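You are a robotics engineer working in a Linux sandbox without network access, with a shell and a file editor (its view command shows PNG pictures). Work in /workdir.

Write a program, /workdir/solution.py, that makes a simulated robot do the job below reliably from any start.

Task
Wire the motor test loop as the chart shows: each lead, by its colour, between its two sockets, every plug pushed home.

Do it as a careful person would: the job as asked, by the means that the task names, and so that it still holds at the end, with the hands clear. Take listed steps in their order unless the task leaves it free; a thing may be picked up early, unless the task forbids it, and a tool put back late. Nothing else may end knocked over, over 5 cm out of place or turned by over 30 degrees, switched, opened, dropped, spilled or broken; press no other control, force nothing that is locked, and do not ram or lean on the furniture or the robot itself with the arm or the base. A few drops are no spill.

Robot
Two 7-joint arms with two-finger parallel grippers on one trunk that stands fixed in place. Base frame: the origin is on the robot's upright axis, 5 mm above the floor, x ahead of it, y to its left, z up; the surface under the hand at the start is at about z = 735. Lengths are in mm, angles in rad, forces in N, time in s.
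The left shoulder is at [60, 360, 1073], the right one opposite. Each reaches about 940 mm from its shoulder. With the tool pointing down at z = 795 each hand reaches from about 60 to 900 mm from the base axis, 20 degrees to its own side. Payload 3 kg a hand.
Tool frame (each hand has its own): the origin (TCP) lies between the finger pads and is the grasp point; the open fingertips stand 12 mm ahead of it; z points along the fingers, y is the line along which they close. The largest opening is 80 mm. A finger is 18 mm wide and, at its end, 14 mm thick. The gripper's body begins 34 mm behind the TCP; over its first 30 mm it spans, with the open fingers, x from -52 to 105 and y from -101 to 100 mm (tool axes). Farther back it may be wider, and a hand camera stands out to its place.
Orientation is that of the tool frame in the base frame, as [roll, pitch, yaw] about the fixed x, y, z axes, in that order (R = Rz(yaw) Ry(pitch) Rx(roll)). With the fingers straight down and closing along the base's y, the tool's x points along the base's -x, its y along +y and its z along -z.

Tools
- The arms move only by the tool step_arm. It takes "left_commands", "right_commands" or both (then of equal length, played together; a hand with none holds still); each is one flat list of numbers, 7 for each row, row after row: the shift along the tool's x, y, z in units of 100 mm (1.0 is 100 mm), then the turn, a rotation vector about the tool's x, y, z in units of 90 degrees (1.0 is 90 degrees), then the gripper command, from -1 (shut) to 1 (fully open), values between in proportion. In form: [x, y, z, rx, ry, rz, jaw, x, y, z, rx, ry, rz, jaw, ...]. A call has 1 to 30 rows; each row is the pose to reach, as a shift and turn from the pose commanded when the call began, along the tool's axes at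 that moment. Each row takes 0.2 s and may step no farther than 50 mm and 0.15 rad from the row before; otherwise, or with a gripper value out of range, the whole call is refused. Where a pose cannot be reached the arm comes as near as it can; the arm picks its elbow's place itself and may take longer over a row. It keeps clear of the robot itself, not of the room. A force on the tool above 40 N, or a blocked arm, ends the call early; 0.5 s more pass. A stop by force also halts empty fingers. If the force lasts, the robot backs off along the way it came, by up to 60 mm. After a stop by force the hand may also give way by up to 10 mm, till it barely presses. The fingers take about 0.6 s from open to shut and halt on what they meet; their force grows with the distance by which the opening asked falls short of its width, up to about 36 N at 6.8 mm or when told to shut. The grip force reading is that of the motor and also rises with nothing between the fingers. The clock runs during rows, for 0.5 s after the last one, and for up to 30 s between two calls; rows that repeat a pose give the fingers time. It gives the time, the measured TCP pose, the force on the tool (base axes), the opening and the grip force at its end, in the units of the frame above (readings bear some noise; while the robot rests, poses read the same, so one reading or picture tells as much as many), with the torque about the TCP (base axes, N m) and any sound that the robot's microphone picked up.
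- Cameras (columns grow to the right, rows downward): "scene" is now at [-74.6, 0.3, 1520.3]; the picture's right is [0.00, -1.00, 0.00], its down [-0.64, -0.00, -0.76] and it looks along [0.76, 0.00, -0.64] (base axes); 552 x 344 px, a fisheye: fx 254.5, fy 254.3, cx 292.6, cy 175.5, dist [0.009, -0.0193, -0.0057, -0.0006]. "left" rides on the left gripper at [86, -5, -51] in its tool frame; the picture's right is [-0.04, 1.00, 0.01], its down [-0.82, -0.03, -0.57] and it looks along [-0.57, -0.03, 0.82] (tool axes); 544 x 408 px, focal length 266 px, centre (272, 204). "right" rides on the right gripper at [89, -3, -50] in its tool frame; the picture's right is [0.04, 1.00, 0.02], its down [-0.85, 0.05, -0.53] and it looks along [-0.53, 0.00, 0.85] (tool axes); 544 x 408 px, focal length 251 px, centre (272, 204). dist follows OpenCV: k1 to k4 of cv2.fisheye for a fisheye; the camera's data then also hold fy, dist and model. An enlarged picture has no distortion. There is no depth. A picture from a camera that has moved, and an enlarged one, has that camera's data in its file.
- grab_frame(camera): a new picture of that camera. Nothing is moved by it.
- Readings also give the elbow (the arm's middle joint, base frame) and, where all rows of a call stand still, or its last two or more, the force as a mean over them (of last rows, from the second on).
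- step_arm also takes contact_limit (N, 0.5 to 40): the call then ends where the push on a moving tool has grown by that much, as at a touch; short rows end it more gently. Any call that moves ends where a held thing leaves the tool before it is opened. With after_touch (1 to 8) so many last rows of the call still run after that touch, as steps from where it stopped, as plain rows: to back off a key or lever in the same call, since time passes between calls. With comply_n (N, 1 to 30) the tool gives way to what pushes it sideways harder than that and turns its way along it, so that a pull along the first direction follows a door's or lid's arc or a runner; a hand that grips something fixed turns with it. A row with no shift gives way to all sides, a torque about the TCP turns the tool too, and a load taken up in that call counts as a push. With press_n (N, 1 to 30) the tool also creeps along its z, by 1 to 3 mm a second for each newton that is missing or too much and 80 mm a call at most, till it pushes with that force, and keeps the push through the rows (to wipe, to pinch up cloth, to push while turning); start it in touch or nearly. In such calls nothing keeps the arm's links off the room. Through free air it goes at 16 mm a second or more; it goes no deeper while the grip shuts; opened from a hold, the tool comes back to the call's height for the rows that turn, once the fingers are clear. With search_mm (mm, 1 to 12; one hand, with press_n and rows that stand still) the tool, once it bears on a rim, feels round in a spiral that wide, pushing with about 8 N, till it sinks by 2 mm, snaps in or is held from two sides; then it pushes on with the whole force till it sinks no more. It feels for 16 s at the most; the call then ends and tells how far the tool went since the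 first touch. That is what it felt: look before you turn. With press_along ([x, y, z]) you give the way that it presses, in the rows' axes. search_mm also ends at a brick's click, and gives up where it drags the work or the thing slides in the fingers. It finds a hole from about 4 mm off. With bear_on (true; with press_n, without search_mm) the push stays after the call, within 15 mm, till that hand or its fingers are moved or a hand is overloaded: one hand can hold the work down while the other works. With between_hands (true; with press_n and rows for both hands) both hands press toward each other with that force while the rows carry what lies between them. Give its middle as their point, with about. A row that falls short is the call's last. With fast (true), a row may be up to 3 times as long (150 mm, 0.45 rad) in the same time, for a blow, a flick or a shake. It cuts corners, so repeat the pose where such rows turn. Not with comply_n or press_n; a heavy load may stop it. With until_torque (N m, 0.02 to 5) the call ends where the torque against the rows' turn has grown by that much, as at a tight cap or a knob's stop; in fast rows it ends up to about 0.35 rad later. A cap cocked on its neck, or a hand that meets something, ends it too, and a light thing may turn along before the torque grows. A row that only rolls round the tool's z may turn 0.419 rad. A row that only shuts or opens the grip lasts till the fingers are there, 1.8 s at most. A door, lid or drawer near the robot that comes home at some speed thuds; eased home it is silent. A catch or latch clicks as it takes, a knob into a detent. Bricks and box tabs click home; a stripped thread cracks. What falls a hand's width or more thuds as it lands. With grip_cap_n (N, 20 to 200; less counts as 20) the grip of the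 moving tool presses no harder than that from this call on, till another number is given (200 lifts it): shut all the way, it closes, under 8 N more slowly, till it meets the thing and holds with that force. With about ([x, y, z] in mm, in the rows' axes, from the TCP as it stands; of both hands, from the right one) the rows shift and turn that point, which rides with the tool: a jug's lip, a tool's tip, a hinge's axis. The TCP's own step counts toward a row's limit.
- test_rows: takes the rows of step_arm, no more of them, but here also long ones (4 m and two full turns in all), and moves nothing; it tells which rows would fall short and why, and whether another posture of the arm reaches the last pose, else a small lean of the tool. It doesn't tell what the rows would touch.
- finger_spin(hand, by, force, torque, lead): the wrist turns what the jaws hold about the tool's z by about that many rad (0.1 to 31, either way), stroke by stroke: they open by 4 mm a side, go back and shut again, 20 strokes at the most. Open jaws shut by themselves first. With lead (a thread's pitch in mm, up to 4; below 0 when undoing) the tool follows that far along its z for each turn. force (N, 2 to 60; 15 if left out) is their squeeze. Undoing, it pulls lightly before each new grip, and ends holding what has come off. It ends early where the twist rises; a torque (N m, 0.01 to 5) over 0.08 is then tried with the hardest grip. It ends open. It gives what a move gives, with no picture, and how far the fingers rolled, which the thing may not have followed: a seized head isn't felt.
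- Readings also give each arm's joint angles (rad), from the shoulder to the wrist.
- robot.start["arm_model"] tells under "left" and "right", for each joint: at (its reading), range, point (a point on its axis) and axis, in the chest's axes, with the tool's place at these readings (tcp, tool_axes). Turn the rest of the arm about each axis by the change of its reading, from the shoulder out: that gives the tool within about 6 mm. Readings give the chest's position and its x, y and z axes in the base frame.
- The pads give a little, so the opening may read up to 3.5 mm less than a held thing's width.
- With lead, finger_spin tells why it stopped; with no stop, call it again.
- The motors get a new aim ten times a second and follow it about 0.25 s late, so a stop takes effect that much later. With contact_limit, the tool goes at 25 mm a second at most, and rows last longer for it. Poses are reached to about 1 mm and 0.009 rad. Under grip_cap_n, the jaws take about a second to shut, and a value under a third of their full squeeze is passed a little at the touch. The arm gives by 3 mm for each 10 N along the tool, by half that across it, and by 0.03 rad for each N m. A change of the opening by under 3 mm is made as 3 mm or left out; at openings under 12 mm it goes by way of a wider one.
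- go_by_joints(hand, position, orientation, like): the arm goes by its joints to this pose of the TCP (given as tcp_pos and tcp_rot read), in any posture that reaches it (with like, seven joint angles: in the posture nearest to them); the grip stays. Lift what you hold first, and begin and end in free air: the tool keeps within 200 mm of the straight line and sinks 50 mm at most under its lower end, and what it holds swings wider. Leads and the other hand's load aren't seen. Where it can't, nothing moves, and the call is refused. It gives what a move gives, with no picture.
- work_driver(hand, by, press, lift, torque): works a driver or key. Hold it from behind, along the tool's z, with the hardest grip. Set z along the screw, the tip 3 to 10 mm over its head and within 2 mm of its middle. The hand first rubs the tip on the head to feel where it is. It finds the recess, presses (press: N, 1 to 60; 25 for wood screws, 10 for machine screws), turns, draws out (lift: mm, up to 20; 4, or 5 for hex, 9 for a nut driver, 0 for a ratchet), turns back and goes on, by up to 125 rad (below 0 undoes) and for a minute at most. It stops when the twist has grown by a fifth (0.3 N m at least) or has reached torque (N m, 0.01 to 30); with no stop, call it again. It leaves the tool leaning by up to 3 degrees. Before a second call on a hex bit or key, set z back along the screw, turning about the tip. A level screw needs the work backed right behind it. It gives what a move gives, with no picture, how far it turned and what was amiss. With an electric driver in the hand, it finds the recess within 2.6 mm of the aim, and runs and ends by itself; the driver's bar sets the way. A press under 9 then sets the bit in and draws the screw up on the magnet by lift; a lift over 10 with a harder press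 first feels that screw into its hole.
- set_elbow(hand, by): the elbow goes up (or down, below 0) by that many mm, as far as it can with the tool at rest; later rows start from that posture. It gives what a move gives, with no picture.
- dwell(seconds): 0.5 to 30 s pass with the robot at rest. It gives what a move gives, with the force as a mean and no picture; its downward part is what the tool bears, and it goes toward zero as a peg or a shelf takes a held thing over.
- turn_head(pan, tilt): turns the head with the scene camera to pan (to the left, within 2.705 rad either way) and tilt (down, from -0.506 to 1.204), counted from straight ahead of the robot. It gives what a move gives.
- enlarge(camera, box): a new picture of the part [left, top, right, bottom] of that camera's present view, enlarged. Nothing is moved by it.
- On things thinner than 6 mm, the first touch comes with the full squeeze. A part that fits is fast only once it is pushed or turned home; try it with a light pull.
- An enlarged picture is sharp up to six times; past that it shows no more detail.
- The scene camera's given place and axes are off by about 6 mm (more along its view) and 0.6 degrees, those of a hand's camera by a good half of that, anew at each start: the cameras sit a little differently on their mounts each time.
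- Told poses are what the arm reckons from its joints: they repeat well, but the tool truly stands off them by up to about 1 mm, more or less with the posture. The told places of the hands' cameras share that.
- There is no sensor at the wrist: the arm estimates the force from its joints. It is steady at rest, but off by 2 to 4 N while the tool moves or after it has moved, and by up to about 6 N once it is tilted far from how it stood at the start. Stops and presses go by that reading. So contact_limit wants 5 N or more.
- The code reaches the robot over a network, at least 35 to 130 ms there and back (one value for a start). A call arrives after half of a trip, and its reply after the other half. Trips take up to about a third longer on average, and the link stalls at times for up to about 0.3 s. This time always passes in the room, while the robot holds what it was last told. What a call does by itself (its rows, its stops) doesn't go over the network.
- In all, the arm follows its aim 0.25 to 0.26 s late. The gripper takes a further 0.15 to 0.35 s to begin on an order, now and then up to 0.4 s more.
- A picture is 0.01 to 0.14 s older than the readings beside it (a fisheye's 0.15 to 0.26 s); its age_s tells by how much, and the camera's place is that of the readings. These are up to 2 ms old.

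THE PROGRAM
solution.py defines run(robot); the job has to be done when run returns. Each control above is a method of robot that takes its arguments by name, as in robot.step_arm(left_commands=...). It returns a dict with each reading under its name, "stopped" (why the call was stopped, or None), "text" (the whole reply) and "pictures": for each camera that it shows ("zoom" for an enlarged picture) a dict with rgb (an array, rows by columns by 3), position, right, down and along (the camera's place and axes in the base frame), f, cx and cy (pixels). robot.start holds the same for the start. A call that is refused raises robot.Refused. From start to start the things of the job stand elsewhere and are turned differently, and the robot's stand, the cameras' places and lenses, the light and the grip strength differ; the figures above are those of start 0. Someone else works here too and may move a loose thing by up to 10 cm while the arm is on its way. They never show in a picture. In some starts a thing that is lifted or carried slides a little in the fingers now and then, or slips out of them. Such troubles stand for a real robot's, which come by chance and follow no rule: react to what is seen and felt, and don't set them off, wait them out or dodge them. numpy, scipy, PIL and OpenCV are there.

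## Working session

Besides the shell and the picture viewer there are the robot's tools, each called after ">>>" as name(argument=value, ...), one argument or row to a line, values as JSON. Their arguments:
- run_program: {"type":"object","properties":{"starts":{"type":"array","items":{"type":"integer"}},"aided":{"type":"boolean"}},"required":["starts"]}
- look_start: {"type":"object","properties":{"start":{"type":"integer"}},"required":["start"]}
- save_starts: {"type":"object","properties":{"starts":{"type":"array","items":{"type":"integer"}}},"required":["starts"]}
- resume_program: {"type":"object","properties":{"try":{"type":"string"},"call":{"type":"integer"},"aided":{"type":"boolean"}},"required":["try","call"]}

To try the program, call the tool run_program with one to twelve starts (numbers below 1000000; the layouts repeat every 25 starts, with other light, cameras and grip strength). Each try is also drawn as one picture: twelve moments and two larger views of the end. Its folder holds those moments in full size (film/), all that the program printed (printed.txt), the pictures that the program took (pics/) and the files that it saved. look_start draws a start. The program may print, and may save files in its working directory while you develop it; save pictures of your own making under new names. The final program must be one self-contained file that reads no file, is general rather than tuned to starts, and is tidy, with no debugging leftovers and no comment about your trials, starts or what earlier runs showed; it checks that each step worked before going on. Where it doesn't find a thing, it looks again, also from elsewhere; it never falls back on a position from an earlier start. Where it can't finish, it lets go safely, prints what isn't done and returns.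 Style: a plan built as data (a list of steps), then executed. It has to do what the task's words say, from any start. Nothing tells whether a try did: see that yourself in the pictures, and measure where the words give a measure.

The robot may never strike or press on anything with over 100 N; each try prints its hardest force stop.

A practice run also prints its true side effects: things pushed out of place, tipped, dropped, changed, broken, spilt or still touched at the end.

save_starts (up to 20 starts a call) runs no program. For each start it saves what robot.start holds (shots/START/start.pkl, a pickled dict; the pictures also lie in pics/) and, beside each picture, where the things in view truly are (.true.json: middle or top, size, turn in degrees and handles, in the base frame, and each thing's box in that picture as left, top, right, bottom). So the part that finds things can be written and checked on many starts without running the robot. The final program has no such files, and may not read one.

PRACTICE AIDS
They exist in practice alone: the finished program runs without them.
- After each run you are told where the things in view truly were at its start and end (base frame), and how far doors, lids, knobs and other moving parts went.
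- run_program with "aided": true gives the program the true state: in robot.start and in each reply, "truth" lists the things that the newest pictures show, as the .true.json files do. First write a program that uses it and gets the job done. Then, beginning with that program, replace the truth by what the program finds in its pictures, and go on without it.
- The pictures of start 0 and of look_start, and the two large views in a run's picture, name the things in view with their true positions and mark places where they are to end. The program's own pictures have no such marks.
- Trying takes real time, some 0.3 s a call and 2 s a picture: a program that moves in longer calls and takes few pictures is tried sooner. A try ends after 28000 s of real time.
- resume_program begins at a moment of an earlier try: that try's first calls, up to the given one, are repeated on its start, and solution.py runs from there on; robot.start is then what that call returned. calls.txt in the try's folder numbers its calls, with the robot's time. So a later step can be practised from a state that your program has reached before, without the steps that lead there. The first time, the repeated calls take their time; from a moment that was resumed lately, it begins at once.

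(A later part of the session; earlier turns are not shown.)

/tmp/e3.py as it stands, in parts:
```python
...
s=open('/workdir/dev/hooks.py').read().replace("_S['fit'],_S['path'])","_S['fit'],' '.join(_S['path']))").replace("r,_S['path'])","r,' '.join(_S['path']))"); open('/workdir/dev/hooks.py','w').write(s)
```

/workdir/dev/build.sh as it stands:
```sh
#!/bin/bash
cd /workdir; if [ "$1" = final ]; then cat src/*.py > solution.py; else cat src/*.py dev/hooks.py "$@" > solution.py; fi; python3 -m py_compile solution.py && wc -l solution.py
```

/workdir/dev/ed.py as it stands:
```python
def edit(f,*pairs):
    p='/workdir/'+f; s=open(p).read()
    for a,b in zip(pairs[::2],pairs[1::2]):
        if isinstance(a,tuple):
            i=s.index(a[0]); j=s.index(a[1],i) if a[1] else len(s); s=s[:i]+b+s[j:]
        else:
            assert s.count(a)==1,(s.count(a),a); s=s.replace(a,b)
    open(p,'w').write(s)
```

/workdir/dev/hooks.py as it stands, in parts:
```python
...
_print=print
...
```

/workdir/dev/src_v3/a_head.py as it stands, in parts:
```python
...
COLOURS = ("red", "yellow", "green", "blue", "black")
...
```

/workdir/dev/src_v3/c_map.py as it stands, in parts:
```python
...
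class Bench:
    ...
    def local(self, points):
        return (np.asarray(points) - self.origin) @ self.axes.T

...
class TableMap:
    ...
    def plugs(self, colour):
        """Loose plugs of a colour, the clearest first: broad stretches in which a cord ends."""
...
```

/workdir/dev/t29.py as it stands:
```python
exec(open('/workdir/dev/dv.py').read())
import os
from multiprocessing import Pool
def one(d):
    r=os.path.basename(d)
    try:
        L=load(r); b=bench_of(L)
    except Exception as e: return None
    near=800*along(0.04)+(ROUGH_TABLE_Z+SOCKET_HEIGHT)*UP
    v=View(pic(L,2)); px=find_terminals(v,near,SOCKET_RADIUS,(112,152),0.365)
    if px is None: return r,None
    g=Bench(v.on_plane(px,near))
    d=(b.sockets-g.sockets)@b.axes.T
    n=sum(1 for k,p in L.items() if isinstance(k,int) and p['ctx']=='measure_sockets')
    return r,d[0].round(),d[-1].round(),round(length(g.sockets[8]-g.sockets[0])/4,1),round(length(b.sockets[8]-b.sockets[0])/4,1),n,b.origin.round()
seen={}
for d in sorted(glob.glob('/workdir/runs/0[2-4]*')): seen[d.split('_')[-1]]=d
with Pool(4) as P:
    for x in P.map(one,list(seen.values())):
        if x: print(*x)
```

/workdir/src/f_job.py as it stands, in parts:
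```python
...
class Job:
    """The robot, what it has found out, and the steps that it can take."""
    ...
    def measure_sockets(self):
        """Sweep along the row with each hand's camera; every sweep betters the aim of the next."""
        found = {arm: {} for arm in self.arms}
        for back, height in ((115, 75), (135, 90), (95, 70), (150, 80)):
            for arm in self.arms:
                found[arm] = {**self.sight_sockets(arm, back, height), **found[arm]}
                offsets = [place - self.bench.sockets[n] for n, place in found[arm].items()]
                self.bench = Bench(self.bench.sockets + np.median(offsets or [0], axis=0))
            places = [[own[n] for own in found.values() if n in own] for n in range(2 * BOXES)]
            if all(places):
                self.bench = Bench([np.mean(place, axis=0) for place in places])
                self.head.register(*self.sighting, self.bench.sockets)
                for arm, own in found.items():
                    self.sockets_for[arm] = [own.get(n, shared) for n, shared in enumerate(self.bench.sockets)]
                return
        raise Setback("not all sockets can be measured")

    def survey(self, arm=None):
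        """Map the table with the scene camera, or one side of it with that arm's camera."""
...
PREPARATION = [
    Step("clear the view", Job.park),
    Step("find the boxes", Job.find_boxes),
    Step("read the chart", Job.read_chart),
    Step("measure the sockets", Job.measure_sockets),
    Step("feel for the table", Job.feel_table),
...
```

```bash
cd /workdir && sed -i 's/pic(L,1))/pic(L,2))/' dev/t29.py && python3 dev/t29.py | sed 's/  */ /g'
```

```text
020_start1 [18. 6. -7.] [24. -5. -8.] 128.2 130.3 14 [791. -70. 734.]
033_start12 [-12. 17. 1.] [-8. 18. 0.] 130.2 130.5 22 [785. -24. 742.]
020_start15 [-29. 11. 5.] [-18. 17. 6.] 131.4 130.2 42 [754. 227. 745.]
020_start17 [ 2. 12. 2.] [ 0. 13. 2.] 130.1 130.2 15 [773. 126. 744.]
020_start3 [ 4. 6. -2.] [12. -0. -3.] 128.8 129.8 14 [783. -44. 737.]
020_start4 [-21. 10. -1.] [-21. 11. -0.] 130.3 130.0 14 [770. 187. 742.]
020_start9 [16. 19. -6.] [12. 7. -5.] 127.1 130.0 15 [767. 131. 736.]
031_start10 [-23. -13. 3.] [-24. -1. 4.] 133.3 130.3 41 [781. 29. 744.]
031_start11 [ 4. -0. 8.] [3. 2. 9.] 130.7 130.1 14 [788. -68. 749.]
031_start13 [-12. -8. 8.] [-9. 3. 9.] 132.6 129.7 14 [775. 160. 749.]
031_start14 [-14. 9. 6.] [-6. 12. 5.] 131.8 130.4 14 [782. -8. 745.]
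031_start16 [ 6. -2. -4.] [ 5. -1. -4.] 130.0 130.0 15 [ 767. -135. 737.]
022_start5 [-14. -18. 7.] [-12. -8. 6.] 132.2 130.1 14 [781. -88. 750.]
035_start6 None
032_start18 [21. 0. 0.] [ 16. -10. 1.] 128.0 130.6 14 [798. -35. 741.]
031_start19 [12. 8. 3.] [13. 1. 3.] 129.1 130.3 15 [772. 103. 745.]
033_start20 [-17. -12. -7.] [-20. -8. -7.] 131.0 130.1 40 [791. 82. 733.]
032_start21 [17. -2. -5.] [ 18. -10. -6.] 128.1 130.0 14 [753. 213. 736.]
032_start22 [-3. -6. -2.] [-8. 0. -3.] 131.4 130.0 14 [766. 146. 738.]
033_start23 [17. 13. 7.] [14. 11. 7.] 129.3 130.0 23 [ 775. -104. 748.]
033_start24 [-6. -6. 3.] [-1. -3. 3.] 130.7 129.9 21 [775. 83. 744.]
033_start7 [-5. -0. -6.] [-0. 1. -5.] 130.4 130.2 23 [ 767. -134. 734.]
036_start50 [16. -0. -6.] [19. -5. -5.] 128.6 130.1 66 [784. -41. 736.]
036_start51 [-4. -3. -9.] [-3. -5. -9.] 129.3 129.7 22 [790. -70. 733.]
036_start52 [ 3. 10. -7.] [ 6. -4. -7.] 126.4 130.0 23 [ 764. -133. 733.]
038_start53 [-5. -2. -2.] [-2. -6. -2.] 129.4 130.4 22 [783. -45. 738.]
036_start54 [ 0. 1. -0.] [ 3. 9. -0.] 132.4 130.2 21 [770. 188. 742.]
036_start55 [-10. -5. 8.] [2. 3. 7.] 131.7 129.9 22 [782. -87. 750.]
038_start56 [-13. -3. 1.] [-11. 5. 3.] 132.4 130.5 22 [787. 25. 743.]
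038_start57 [ 3. -2. -6.] [ -7. -11. -5.] 128.2 130.3 23 [ 768. -135. 734.]
038_start58 [16. 1. -8.] [ 19. -10. -8.] 127.5 130.0 22 [794. -12. 734.]
039_start59 [15. -3. -6.] [ 11. -11. -6.] 128.5 130.1 23 [767. 131. 736.]
039_start60 [-13. -8. 4.] [-11. -4. 5.] 130.9 130.1 44 [781. 29. 744.]
039_start61 [-27. 4. 8.] [-15. 16. 9.] 132.5 129.8 44 [787. -67. 749.]
039_start62 [0. 0. 2.] [3. 1. 3.] 129.6 129.5 22 [785. -23. 742.]
039_start63 [ -6. -16. 9.] [-10. -4. 9.] 131.6 129.6 21 [775. 159. 749.]
039_start64 [ -8. -17. 5.] [ -4. -17. 5.] 130.2 129.7 22 [782. -8. 745.]
039_start65 [-23. 2. 5.] [-25. 4. 5.] 130.6 130.1 21 [754. 228. 746.]
039_start66 [-3. 11. -2.] [ 4. 7. -3.] 129.0 129.8 23 [ 768. -134. 737.]
040_start67 [-20. 7. 4.] [-16. 11. 3.] 131.5 130.3 20 [773. 127. 744.]
040_start68 [11. -6. -1.] [ 4. -5. -1.] 130.2 130.0 22 [797. -36. 741.]
040_start69 [-8. 8. 3.] [-19. 11. 4.] 131.1 130.0 44 [772. 102. 745.]
040_start70 [ 9. 15. -8.] [ 8. 1. -7.] 126.8 130.2 22 [790. 84. 733.]
040_start71 [ 7. 5. -6.] [12. 2. -6.] 129.7 130.2 21 [753. 212. 736.]
040_start72 [ 8. 16. -3.] [11. 13. -2.] 128.9 130.1 23 [766. 146. 738.]
040_start73 [15. 7. 7.] [4. 8. 7.] 130.3 130.1 23 [ 775. -104. 748.]
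043_start75 [20. -7. -5.] [ 23. -13. -5.] 128.6 130.2 22 [785. -40. 736.]
043_start76 [ 16. 17. -10.] [24. 7. -8.] 127.3 130.1 22 [791. -71. 733.]
043_start77 [ 3. 3. -6.] [ 9. -1. -7.] 128.8 129.9 22 [ 764. -134. 733.]
043_start78 [ 6. 1. -3.] [ 5. 1. -3.] 130.4 130.3 22 [783. -45. 737.]
043_start81 [ -7. -10. 0.] [ -1. -10. 2.] 131.0 130.5 22 [788. 24. 743.]
043_start99 [ 5. -13. 4.] [ 3. -5. 4.] 131.7 130.0 23 [775. 83. 744.]
044_start79 [-32. -15. -1.] [-37. 0. -1.] 133.7 130.2 83 [770. 187. 742.]
044_start80 [ 3. -6. 8.] [ 5. -5. 8.] 130.5 130.7 22 [782. -87. 750.]
044_start82 [20. 1. -6.] [19. -0. -5.] 129.3 129.9 23 [ 767. -135. 734.]
044_start83 [ 5. 4. -7.] [19. -6. -6.] 128.1 130.5 22 [795. -13. 735.]
044_start84 [ 4. 21. -5.] [-11. 19. -4.] 129.6 130.2 22 [768. 130. 737.]
044_start85 [0. 0. 0.] [0. 0. 0.] 132.4 132.4 86 [799. 67. 740.]
```

```bash
cd /workdir && python3 - <<'E'
exec(open('dev/ed.py').read())
edit('src/f_job.py','for back, height in ((115, 75), (135, 90), (95, 70), (150, 80)):','for back, height in ((122, 75), (150, 80), (122, 70), (135, 90), (100, 70)):')
E
cat > dev/e60.py <<'E'
WIRING_ROUNDS=0
_ft=Job.feel_table
def _ft2(j):
    _ft(j); s=j.survey()
    _print('pics',_S['pic'],'table',round(j.bench.table_z,1),[o['foot_top_z'][0] for o in _S['truth'] or [] if 'plug' in o['name']][:1],'plugs',[len(s.plugs(c)) for c in COLOURS],[l.sockets for l in j.leads]==[[1,3],[2,7],[6,9],[5,8],[0,4]],'row',np.ptp(j.bench.local(j.bench.sockets),axis=0))
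PREPARATION[-1]=replace(PREPARATION[-1],action=_ft2)
E
dev/build.sh dev/e60.py
```

```text
1992 solution.py
```

>>> run_program(
  starts=[85,79,86,87,88,89,90,91],
  aided=true,
)

```text
start 85: the program ran to its end; ended at 144 s after 109 calls; force stops 0; side effects: none; picture: runs/049_start85/film.png
truly, at the start (base frame, mm): red test lead middle [680.0, 159.0, 746.0]; red plug middle [567.0, 356.0, 749.0], turned -156.0 degrees; red plug middle [636.0, -51.0, 749.0], turned 139.0 degrees; yellow test lead middle [572.0, -31.0, 747.0]; yellow plug middle [596.0, 209.0, 749.0], turned 153.0 degrees; yellow plug middle [523.0, -260.0, 749.0], turned -35.0 degrees; green test lead middle [722.0, 150.0, 747.0]; green plug middle [640.0, 353.0, 749.0], turned -137.0 degrees; green plug middle [753.0, -59.0, 749.0], turned 30.0 degrees; blue test lead middle [549.0, -29.0, 746.0]; blue plug middle [536.0, 204.0, 749.0], turned -2.0 degrees; blue plug middle [596.0, -259.0, 749.0], turned -166.0 degrees; black test lead middle [755.0, -24.0, 746.0]; black plug middle [765.0, 219.0, 749.0], turned 177.0 degrees; black plug middle [724.0, -261.0, 749.0], turned -21.0 degrees
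truly, at the end (base frame, mm): red test lead middle [680.0, 159.0, 746.0]; red plug middle [567.0, 356.0, 749.0], turned -156.0 degrees; red plug middle [636.0, -51.0, 749.0], turned 139.0 degrees; yellow test lead middle [572.0, -31.0, 747.0]; yellow plug middle [596.0, 209.0, 749.0], turned 153.0 degrees; yellow plug middle [523.0, -260.0, 749.0], turned -35.0 degrees; green test lead middle [722.0, 150.0, 747.0]; green plug middle [640.0, 353.0, 749.0], turned -137.0 degrees; green plug middle [753.0, -59.0, 749.0], turned 30.0 degrees; blue test lead middle [549.0, -29.0, 746.0]; blue plug middle [536.0, 204.0, 749.0], turned -2.0 degrees; blue plug middle [596.0, -259.0, 749.0], turned -166.0 degrees; black test lead middle [755.0, -24.0, 746.0]; black plug middle [765.0, 219.0, 749.0], turned 177.0 degrees; black plug middle [724.0, -261.0, 749.0], turned -21.0 degrees; orange fuse link middle [662.0, 464.0, 757.0], turned -64.0 degrees
truly, parts that move: brown spares box lid flap turns from 90 (shut) to 0 (open) degrees: 0 at the start, 0 to 0 on the way, 0 at the end
pics 53 table 745.0 [744.0] plugs [2, 2, 2, 2, 2] True row [  1.  564.2   2.8]
Not done: the red, yellow, green, blue, black lead(s).

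start 79: the program ran to its end; ended at 151 s after 107 calls; force stops 0; side effects: none; picture: runs/049_start79/film.png
truly, at the start (base frame, mm): red test lead middle [623.0, 292.0, 743.0]; red plug middle [580.0, 531.0, 746.0], turned 93.0 degrees; red plug middle [667.0, 54.0, 746.0], turned -174.0 degrees; yellow test lead middle [569.0, 49.0, 744.0]; yellow plug middle [495.0, 256.0, 746.0], turned -35.0 degrees; yellow plug middle [644.0, -162.0, 746.0], turned 158.0 degrees; green test lead middle [686.0, 151.0, 743.0]; green plug middle [644.0, 374.0, 746.0], turned -26.0 degrees; green plug middle [674.0, -66.0, 746.0], turned 169.0 degrees; blue test lead middle [585.0, 157.0, 743.0]; blue plug middle [557.0, 397.0, 746.0], turned 176.0 degrees; blue plug middle [644.0, -77.0, 746.0], turned 14.0 degrees; black test lead middle [754.0, 151.0, 743.0]; black plug middle [715.0, 388.0, 746.0], turned 179.0 degrees; black plug middle [781.0, -87.0, 746.0], turned -168.0 degrees; brown spares box lid flap middle [806.0, -409.0, 743.0], turned to 0.0 degrees (shut 90.0, open 0.0)
truly, at the end (base frame, mm): red test lead middle [623.0, 292.0, 743.0]; red plug middle [580.0, 531.0, 746.0], turned 93.0 degrees; red plug middle [667.0, 54.0, 746.0], turned -174.0 degrees; yellow test lead middle [569.0, 49.0, 744.0]; yellow plug middle [495.0, 256.0, 746.0], turned -35.0 degrees; yellow plug middle [644.0, -162.0, 746.0], turned 158.0 degrees; green test lead middle [686.0, 151.0, 743.0]; green plug middle [644.0, 374.0, 746.0], turned -26.0 degrees; green plug middle [674.0, -66.0, 746.0], turned 169.0 degrees; blue test lead middle [585.0, 157.0, 743.0]; blue plug middle [557.0, 397.0, 746.0], turned 176.0 degrees; blue plug middle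 [644.0, -77.0, 746.0], turned 14.0 degrees; black test lead middle [754.0, 151.0, 743.0]; black plug middle [715.0, 388.0, 746.0], turned 179.0 degrees; black plug middle [781.0, -87.0, 746.0], turned -168.0 degrees; orange fuse link middle [598.0, 596.0, 755.0], turned -95.0 degrees
truly, parts that move: brown spares box lid flap turns from 90 (shut) to 0 (open) degrees: 0 at the start, 0 to 0 on the way, 0 at the end; brown spares box left lid wing turns from 90 (shut) to 0 (open) degrees: 0 at the start, 0 to 0 on the way, 0 at the end
pics 51 table 741.6 [741.0] plugs [2, 2, 2, 2, 3] True row [  0.5 565.4   1.1]
Not done: the red, yellow, green, blue, black lead(s).

start 86: the program ran to its end; ended at 97 s after 71 calls; force stops 0; side effects: none; picture: runs/049_start86/film.png
truly, at the start (base frame, mm): red test lead middle [685.0, -2.0, 751.0]; red plug middle [692.0, 223.0, 754.0], turned -143.0 degrees; red plug middle [646.0, -229.0, 754.0], turned 158.0 degrees; yellow test lead middle [527.0, -90.0, 751.0]; yellow plug middle [530.0, 141.0, 754.0], turned 12.0 degrees; yellow plug middle [558.0, -321.0, 754.0], turned -177.0 degrees; green test lead middle [750.0, -34.0, 751.0]; green plug middle [781.0, 198.0, 754.0], turned 28.0 degrees; green plug middle [705.0, -269.0, 757.0], turned 111.0 degrees; blue test lead middle [561.0, -51.0, 751.0]; blue plug middle [641.0, 162.0, 754.0], turned -35.0 degrees; blue plug middle [624.0, -258.0, 754.0], turned -137.0 degrees; black test lead middle [708.0, -124.0, 751.0]; black plug middle [748.0, 111.0, 754.0], turned 168.0 degrees; black plug middle [710.0, -337.0, 754.0], turned -24.0 degrees
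truly, at the end (base frame, mm): red test lead middle [685.0, -2.0, 751.0]; red plug middle [692.0, 223.0, 754.0], turned -143.0 degrees; red plug middle [646.0, -229.0, 754.0], turned 158.0 degrees; yellow test lead middle [527.0, -90.0, 751.0]; yellow plug middle [530.0, 141.0, 754.0], turned 12.0 degrees; yellow plug middle [558.0, -321.0, 754.0], turned -177.0 degrees; green test lead middle [750.0, -34.0, 751.0]; green plug middle [781.0, 198.0, 754.0], turned 28.0 degrees; green plug middle [705.0, -269.0, 757.0], turned 111.0 degrees; blue test lead middle [561.0, -51.0, 751.0]; blue plug middle [641.0, 162.0, 754.0], turned -35.0 degrees; blue plug middle [624.0, -258.0, 754.0], turned -137.0 degrees; black test lead middle [708.0, -124.0, 751.0]; black plug middle [748.0, 111.0, 754.0], turned 168.0 degrees; black plug middle [710.0, -337.0, 754.0], turned -24.0 degrees; black dimmer knob middle [722.0, 487.0, 757.0], turned -55.0 degrees
truly, parts that move: brown spares box lid flap turns from 90 (shut) to 0 (open) degrees: 0 at the start, 0 to 0 on the way, 0 at the end
pics 31 table 748.8 [748.0] plugs [2, 2, 2, 2, 2] True row [  0.9 567.8   0.7]
Not done: the red, yellow, green, blue, black lead(s).

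start 87: the program ran to its end; ended at 95 s after 71 calls; force stops 0; side effects: none; picture: runs/049_start87/film.png
truly, at the start (base frame, mm): red test lead middle [681.0, 69.0, 744.0]; red plug middle [698.0, 278.0, 747.0], turned 26.0 degrees; red plug middle [664.0, -152.0, 747.0], turned -154.0 degrees; yellow test lead middle [504.0, -35.0, 743.0]; yellow plug middle [594.0, 185.0, 747.0], turned -28.0 degrees; yellow plug middle [528.0, -242.0, 747.0], turned -119.0 degrees; green test lead middle [765.0, 80.0, 744.0]; green plug middle [789.0, 322.0, 747.0], turned -3.0 degrees; green plug middle [737.0, -163.0, 747.0], turned 172.0 degrees; blue test lead middle [618.0, -10.0, 744.0]; blue plug middle [630.0, 233.0, 747.0], turned -1.0 degrees; blue plug middle [605.0, -254.0, 747.0], turned 2.0 degrees; black test lead middle [728.0, -4.0, 744.0]; black plug middle [775.0, 235.0, 747.0], turned 164.0 degrees; black plug middle [684.0, -241.0, 747.0], turned -16.0 degrees; black dimmer knob middle [703.0, 460.0, 750.0], turned -52.0 degrees
truly, at the end (base frame, mm): red test lead middle [681.0, 69.0, 744.0]; red plug middle [698.0, 278.0, 747.0], turned 26.0 degrees; red plug middle [664.0, -152.0, 747.0], turned -154.0 degrees; yellow test lead middle [504.0, -35.0, 743.0]; yellow plug middle [594.0, 185.0, 747.0], turned -28.0 degrees; yellow plug middle [528.0, -242.0, 747.0], turned -119.0 degrees; green test lead middle [765.0, 80.0, 744.0]; green plug middle [789.0, 322.0, 747.0], turned -3.0 degrees; green plug middle [737.0, -163.0, 747.0], turned 172.0 degrees; blue test lead middle [618.0, -10.0, 744.0]; blue plug middle [630.0, 233.0, 747.0], turned -1.0 degrees; blue plug middle [605.0, -254.0, 747.0], turned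 2.0 degrees; black test lead middle [728.0, -4.0, 744.0]; black plug middle [775.0, 235.0, 747.0], turned 164.0 degrees; black plug middle [684.0, -241.0, 747.0], turned -16.0 degrees; black dimmer knob middle [703.0, 460.0, 750.0], turned -52.0 degrees
truly, parts that move: brown spares box lid flap turns from 90 (shut) to 0 (open) degrees: 0 at the start, 0 to 0 on the way, 0 at the end
pics 31 table 741.7 [741.0] plugs [2, 2, 2, 2, 2] True row [  0.4 565.2   2.1]
Not done: the red, yellow, green, blue, black lead(s).

start 88: the program ran to its end; ended at 101 s after 70 calls; force stops 0; side effects: none; picture: runs/049_start88/film.png
truly, at the start (base frame, mm): red test lead middle [626.0, 238.0, 751.0]; red plug middle [581.0, 458.0, 754.0], turned -131.0 degrees; red plug middle [668.0, 11.0, 754.0], turned -144.0 degrees; yellow test lead middle [568.0, 250.0, 753.0]; yellow plug middle [517.0, 468.0, 754.0], turned -26.0 degrees; yellow plug middle [575.0, 40.0, 754.0], turned -53.0 degrees; green test lead middle [679.0, 229.0, 751.0]; green plug middle [662.0, 468.0, 754.0], turned -11.0 degrees; green plug middle [762.0, 2.0, 754.0], turned -7.0 degrees; blue test lead middle [604.0, 100.0, 751.0]; blue plug middle [608.0, 331.0, 754.0], turned -22.0 degrees; blue plug middle [638.0, -134.0, 754.0], turned -171.0 degrees; black test lead middle [727.0, 80.0, 751.0]; black plug middle [695.0, 305.0, 754.0], turned 36.0 degrees; black plug middle [696.0, -155.0, 754.0], turned -171.0 degrees
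truly, at the end (base frame, mm): red test lead middle [626.0, 238.0, 751.0]; red plug middle [581.0, 458.0, 754.0], turned -131.0 degrees; red plug middle [668.0, 11.0, 754.0], turned -144.0 degrees; yellow test lead middle [568.0, 250.0, 753.0]; yellow plug middle [517.0, 468.0, 754.0], turned -26.0 degrees; yellow plug middle [575.0, 40.0, 754.0], turned -53.0 degrees; green test lead middle [679.0, 229.0, 751.0]; green plug middle [662.0, 468.0, 754.0], turned -11.0 degrees; green plug middle [762.0, 2.0, 754.0], turned -7.0 degrees; blue test lead middle [604.0, 100.0, 751.0]; blue plug middle [608.0, 331.0, 754.0], turned -22.0 degrees; blue plug middle [638.0, -134.0, 754.0], turned -171.0 degrees; black test lead middle [727.0, 80.0, 751.0]; black plug middle [695.0, 305.0, 754.0], turned 36.0 degrees; black plug middle [696.0, -155.0, 754.0], turned -171.0 degrees; orange fuse link middle [646.0, 580.0, 761.0], turned -136.0 degrees
truly, parts that move: brown spares box left lid wing turns from 90 (shut) to 0 (open) degrees: 0 at the start, 0 to 0 on the way, 0 at the end; brown spares box lid flap turns from 90 (shut) to 0 (open) degrees: 0 at the start, 0 to 0 on the way, 0 at the end
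pics 30 table 748.9 [748.0] plugs [2, 2, 2, 2, 2] True row [  0.6 567.3   1.8]
Not done: the red, yellow, green, blue, black lead(s).

start 89: the program ran to its end; ended at 97 s after 71 calls; force stops 0; side effects: none; picture: runs/049_start89/film.png
truly, at the start (base frame, mm): red test lead middle [697.0, -53.0, 747.0]; red plug middle [655.0, 188.0, 750.0], turned 21.0 degrees; red plug middle [738.0, -293.0, 750.0], turned -172.0 degrees; yellow test lead middle [604.0, -37.0, 747.0]; yellow plug middle [556.0, 169.0, 751.0], turned 37.0 degrees; yellow plug middle [608.0, -260.0, 750.0], turned -136.0 degrees; green test lead middle [726.0, 92.0, 748.0]; green plug middle [700.0, 303.0, 750.0], turned -37.0 degrees; green plug middle [748.0, -144.0, 750.0], turned 175.0 degrees; blue test lead middle [552.0, 26.0, 747.0]; blue plug middle [583.0, 256.0, 750.0], turned 11.0 degrees; blue plug middle [506.0, -185.0, 750.0], turned -132.0 degrees; black test lead middle [694.0, -48.0, 748.0]; black plug middle [730.0, 174.0, 750.0], turned 166.0 degrees; black plug middle [667.0, -256.0, 750.0], turned -155.0 degrees; orange fuse link middle [741.0, 423.0, 758.0], turned -114.0 degrees
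truly, at the end (base frame, mm): red test lead middle [697.0, -53.0, 747.0]; red plug middle [655.0, 188.0, 750.0], turned 21.0 degrees; red plug middle [738.0, -293.0, 750.0], turned -172.0 degrees; yellow test lead middle [604.0, -37.0, 747.0]; yellow plug middle [556.0, 169.0, 751.0], turned 37.0 degrees; yellow plug middle [608.0, -260.0, 750.0], turned -136.0 degrees; green test lead middle [726.0, 92.0, 748.0]; green plug middle [700.0, 303.0, 750.0], turned -37.0 degrees; green plug middle [748.0, -144.0, 750.0], turned 175.0 degrees; blue test lead middle [552.0, 26.0, 747.0]; blue plug middle [583.0, 256.0, 750.0], turned 11.0 degrees; blue plug middle [506.0, -185.0, 750.0], turned -132.0 degrees; black test lead middle [694.0, -48.0, 748.0]; black plug middle [730.0, 174.0, 750.0], turned 166.0 degrees; black plug middle [667.0, -256.0, 750.0], turned -155.0 degrees; black dimmer knob middle [708.0, 490.0, 753.0], turned -102.0 degrees
truly, parts that move: brown spares box lid flap turns from 90 (shut) to 0 (open) degrees: 0 at the start, 0 to 0 on the way, 0 at the end
pics 31 table 745.2 [745.0] plugs [2, 2, 2, 2, 2] True row [  0.4 566.7   0.7]
Not done: the red, yellow, green, blue, black lead(s).

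start 90: the program ran to its end; ended at 101 s after 70 calls; force stops 0; side effects: none; picture: runs/049_start90/film.png
truly, at the start (base frame, mm): red test lead middle [614.0, 282.0, 748.0]; red plug middle [516.0, 505.0, 750.0], turned -156.0 degrees; red plug middle [666.0, 60.0, 750.0], turned -18.0 degrees; yellow test lead middle [516.0, 300.0, 747.0]; yellow plug middle [429.0, 511.0, 750.0], turned 40.0 degrees; yellow plug middle [526.0, 62.0, 750.0], turned -170.0 degrees; green test lead middle [656.0, 238.0, 748.0]; green plug middle [611.0, 461.0, 750.0], turned 158.0 degrees; green plug middle [725.0, 14.0, 750.0], turned -5.0 degrees; blue test lead middle [639.0, 289.0, 748.0]; blue plug middle [617.0, 516.0, 750.0], turned -143.0 degrees; blue plug middle [617.0, 79.0, 750.0], turned -61.0 degrees; black test lead middle [744.0, 151.0, 747.0]; black plug middle [686.0, 389.0, 750.0], turned -168.0 degrees; black plug middle [805.0, -85.0, 750.0], turned 18.0 degrees; orange fuse link middle [559.0, 623.0, 757.0], turned -47.0 degrees
truly, at the end (base frame, mm): red test lead middle [614.0, 282.0, 748.0]; red plug middle [516.0, 505.0, 750.0], turned -156.0 degrees; red plug middle [666.0, 60.0, 750.0], turned -18.0 degrees; yellow test lead middle [516.0, 300.0, 747.0]; yellow plug middle [429.0, 511.0, 750.0], turned 40.0 degrees; yellow plug middle [526.0, 62.0, 750.0], turned -170.0 degrees; green test lead middle [656.0, 238.0, 748.0]; green plug middle [611.0, 461.0, 750.0], turned 158.0 degrees; green plug middle [725.0, 14.0, 750.0], turned -5.0 degrees; blue test lead middle [639.0, 289.0, 748.0]; blue plug middle [617.0, 516.0, 750.0], turned -143.0 degrees; blue plug middle [617.0, 79.0, 750.0], turned -61.0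 degrees; black test lead middle [744.0, 151.0, 747.0]; black plug middle [686.0, 389.0, 750.0], turned -168.0 degrees; black plug middle [805.0, -85.0, 750.0], turned 18.0 degrees; orange fuse link middle [559.0, 623.0, 757.0], turned -47.0 degrees
truly, parts that move: brown spares box left lid wing turns from 90 (shut) to 0 (open) degrees: 0 at the start, 0 to 0 on the way, 0 at the end; brown spares box lid flap turns from 90 (shut) to 0 (open) degrees: 0 at the start, 0 to 0 on the way, 0 at the end
pics 30 table 744.8 [744.0] plugs [2, 2, 2, 2, 2] True row [  0.4 567.2   0.6]
Not done: the red, yellow, green, blue, black lead(s).

start 91: the program ran to its end; ended at 107 s after 73 calls; force stops 0; side effects: none; picture: runs/049_start91/film.png
truly, at the start (base frame, mm): red test lead middle [644.0, 32.0, 739.0]; red plug middle [734.0, 232.0, 742.0], turned -163.0 degrees; red plug middle [612.0, -189.0, 742.0], turned -5.0 degrees; yellow test lead middle [591.0, -50.0, 741.0]; yellow plug middle [628.0, 185.0, 742.0], turned 170.0 degrees; yellow plug middle [527.0, -265.0, 742.0], turned -52.0 degrees; green test lead middle [744.0, 42.0, 739.0]; green plug middle [806.0, 268.0, 742.0], turned 27.0 degrees; green plug middle [643.0, -180.0, 742.0], turned 155.0 degrees; blue test lead middle [564.0, -136.0, 739.0]; blue plug middle [566.0, 108.0, 742.0], turned 178.0 degrees; blue plug middle [556.0, -380.0, 742.0], turned 1.0 degrees; black test lead middle [697.0, -88.0, 738.0]; black plug middle [734.0, 154.0, 742.0], turned 168.0 degrees; black plug middle [670.0, -331.0, 742.0], turned -4.0 degrees; orange fuse link middle [756.0, 316.0, 749.0], turned -68.0 degrees
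truly, at the end (base frame, mm): red test lead middle [644.0, 32.0, 739.0]; red plug middle [734.0, 232.0, 742.0], turned -163.0 degrees; red plug middle [612.0, -189.0, 742.0], turned -5.0 degrees; yellow test lead middle [591.0, -50.0, 741.0]; yellow plug middle [628.0, 185.0, 742.0], turned 170.0 degrees; yellow plug middle [527.0, -265.0, 742.0], turned -52.0 degrees; green test lead middle [744.0, 42.0, 739.0]; green plug middle [806.0, 268.0, 742.0], turned 27.0 degrees; green plug middle [643.0, -180.0, 742.0], turned 155.0 degrees; blue test lead middle [564.0, -136.0, 739.0]; blue plug middle [566.0, 108.0, 742.0], turned 178.0 degrees; blue plug middle [556.0, -380.0, 742.0], turned 1.0 degrees; black test lead middle [697.0, -88.0, 738.0]; black plug middle [734.0, 154.0, 742.0], turned 168.0 degrees; black plug middle [670.0, -331.0, 742.0], turned -4.0 degrees; black dimmer knob middle [758.0, 397.0, 744.0], turned -138.0 degrees
truly, parts that move: brown spares box lid flap turns from 90 (shut) to 0 (open) degrees: 0 at the start, 0 to 0 on the way, 0 at the end
pics 32 table 736.9 [735.0] plugs [2, 2, 2, 2, 2] True row [  0.5 568.    1.4]
Not done: the red, yellow, green, blue, black lead(s).
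```

```bash
cd /workdir && dev/build.sh final && cp -r src dev/src_v4 && grep -n -i -E "truth|pickle|open\(|imwrite|debug|trial|start[0-9]" solution.py; python3 -m pyflakes solution.py 2>&1 | head; md5sum solution.py
```

```text
1883 solution.py
python3.13: No module named pyflakes
20524bf98df3e4d381ad0b0b9cc10282  solution.py
```

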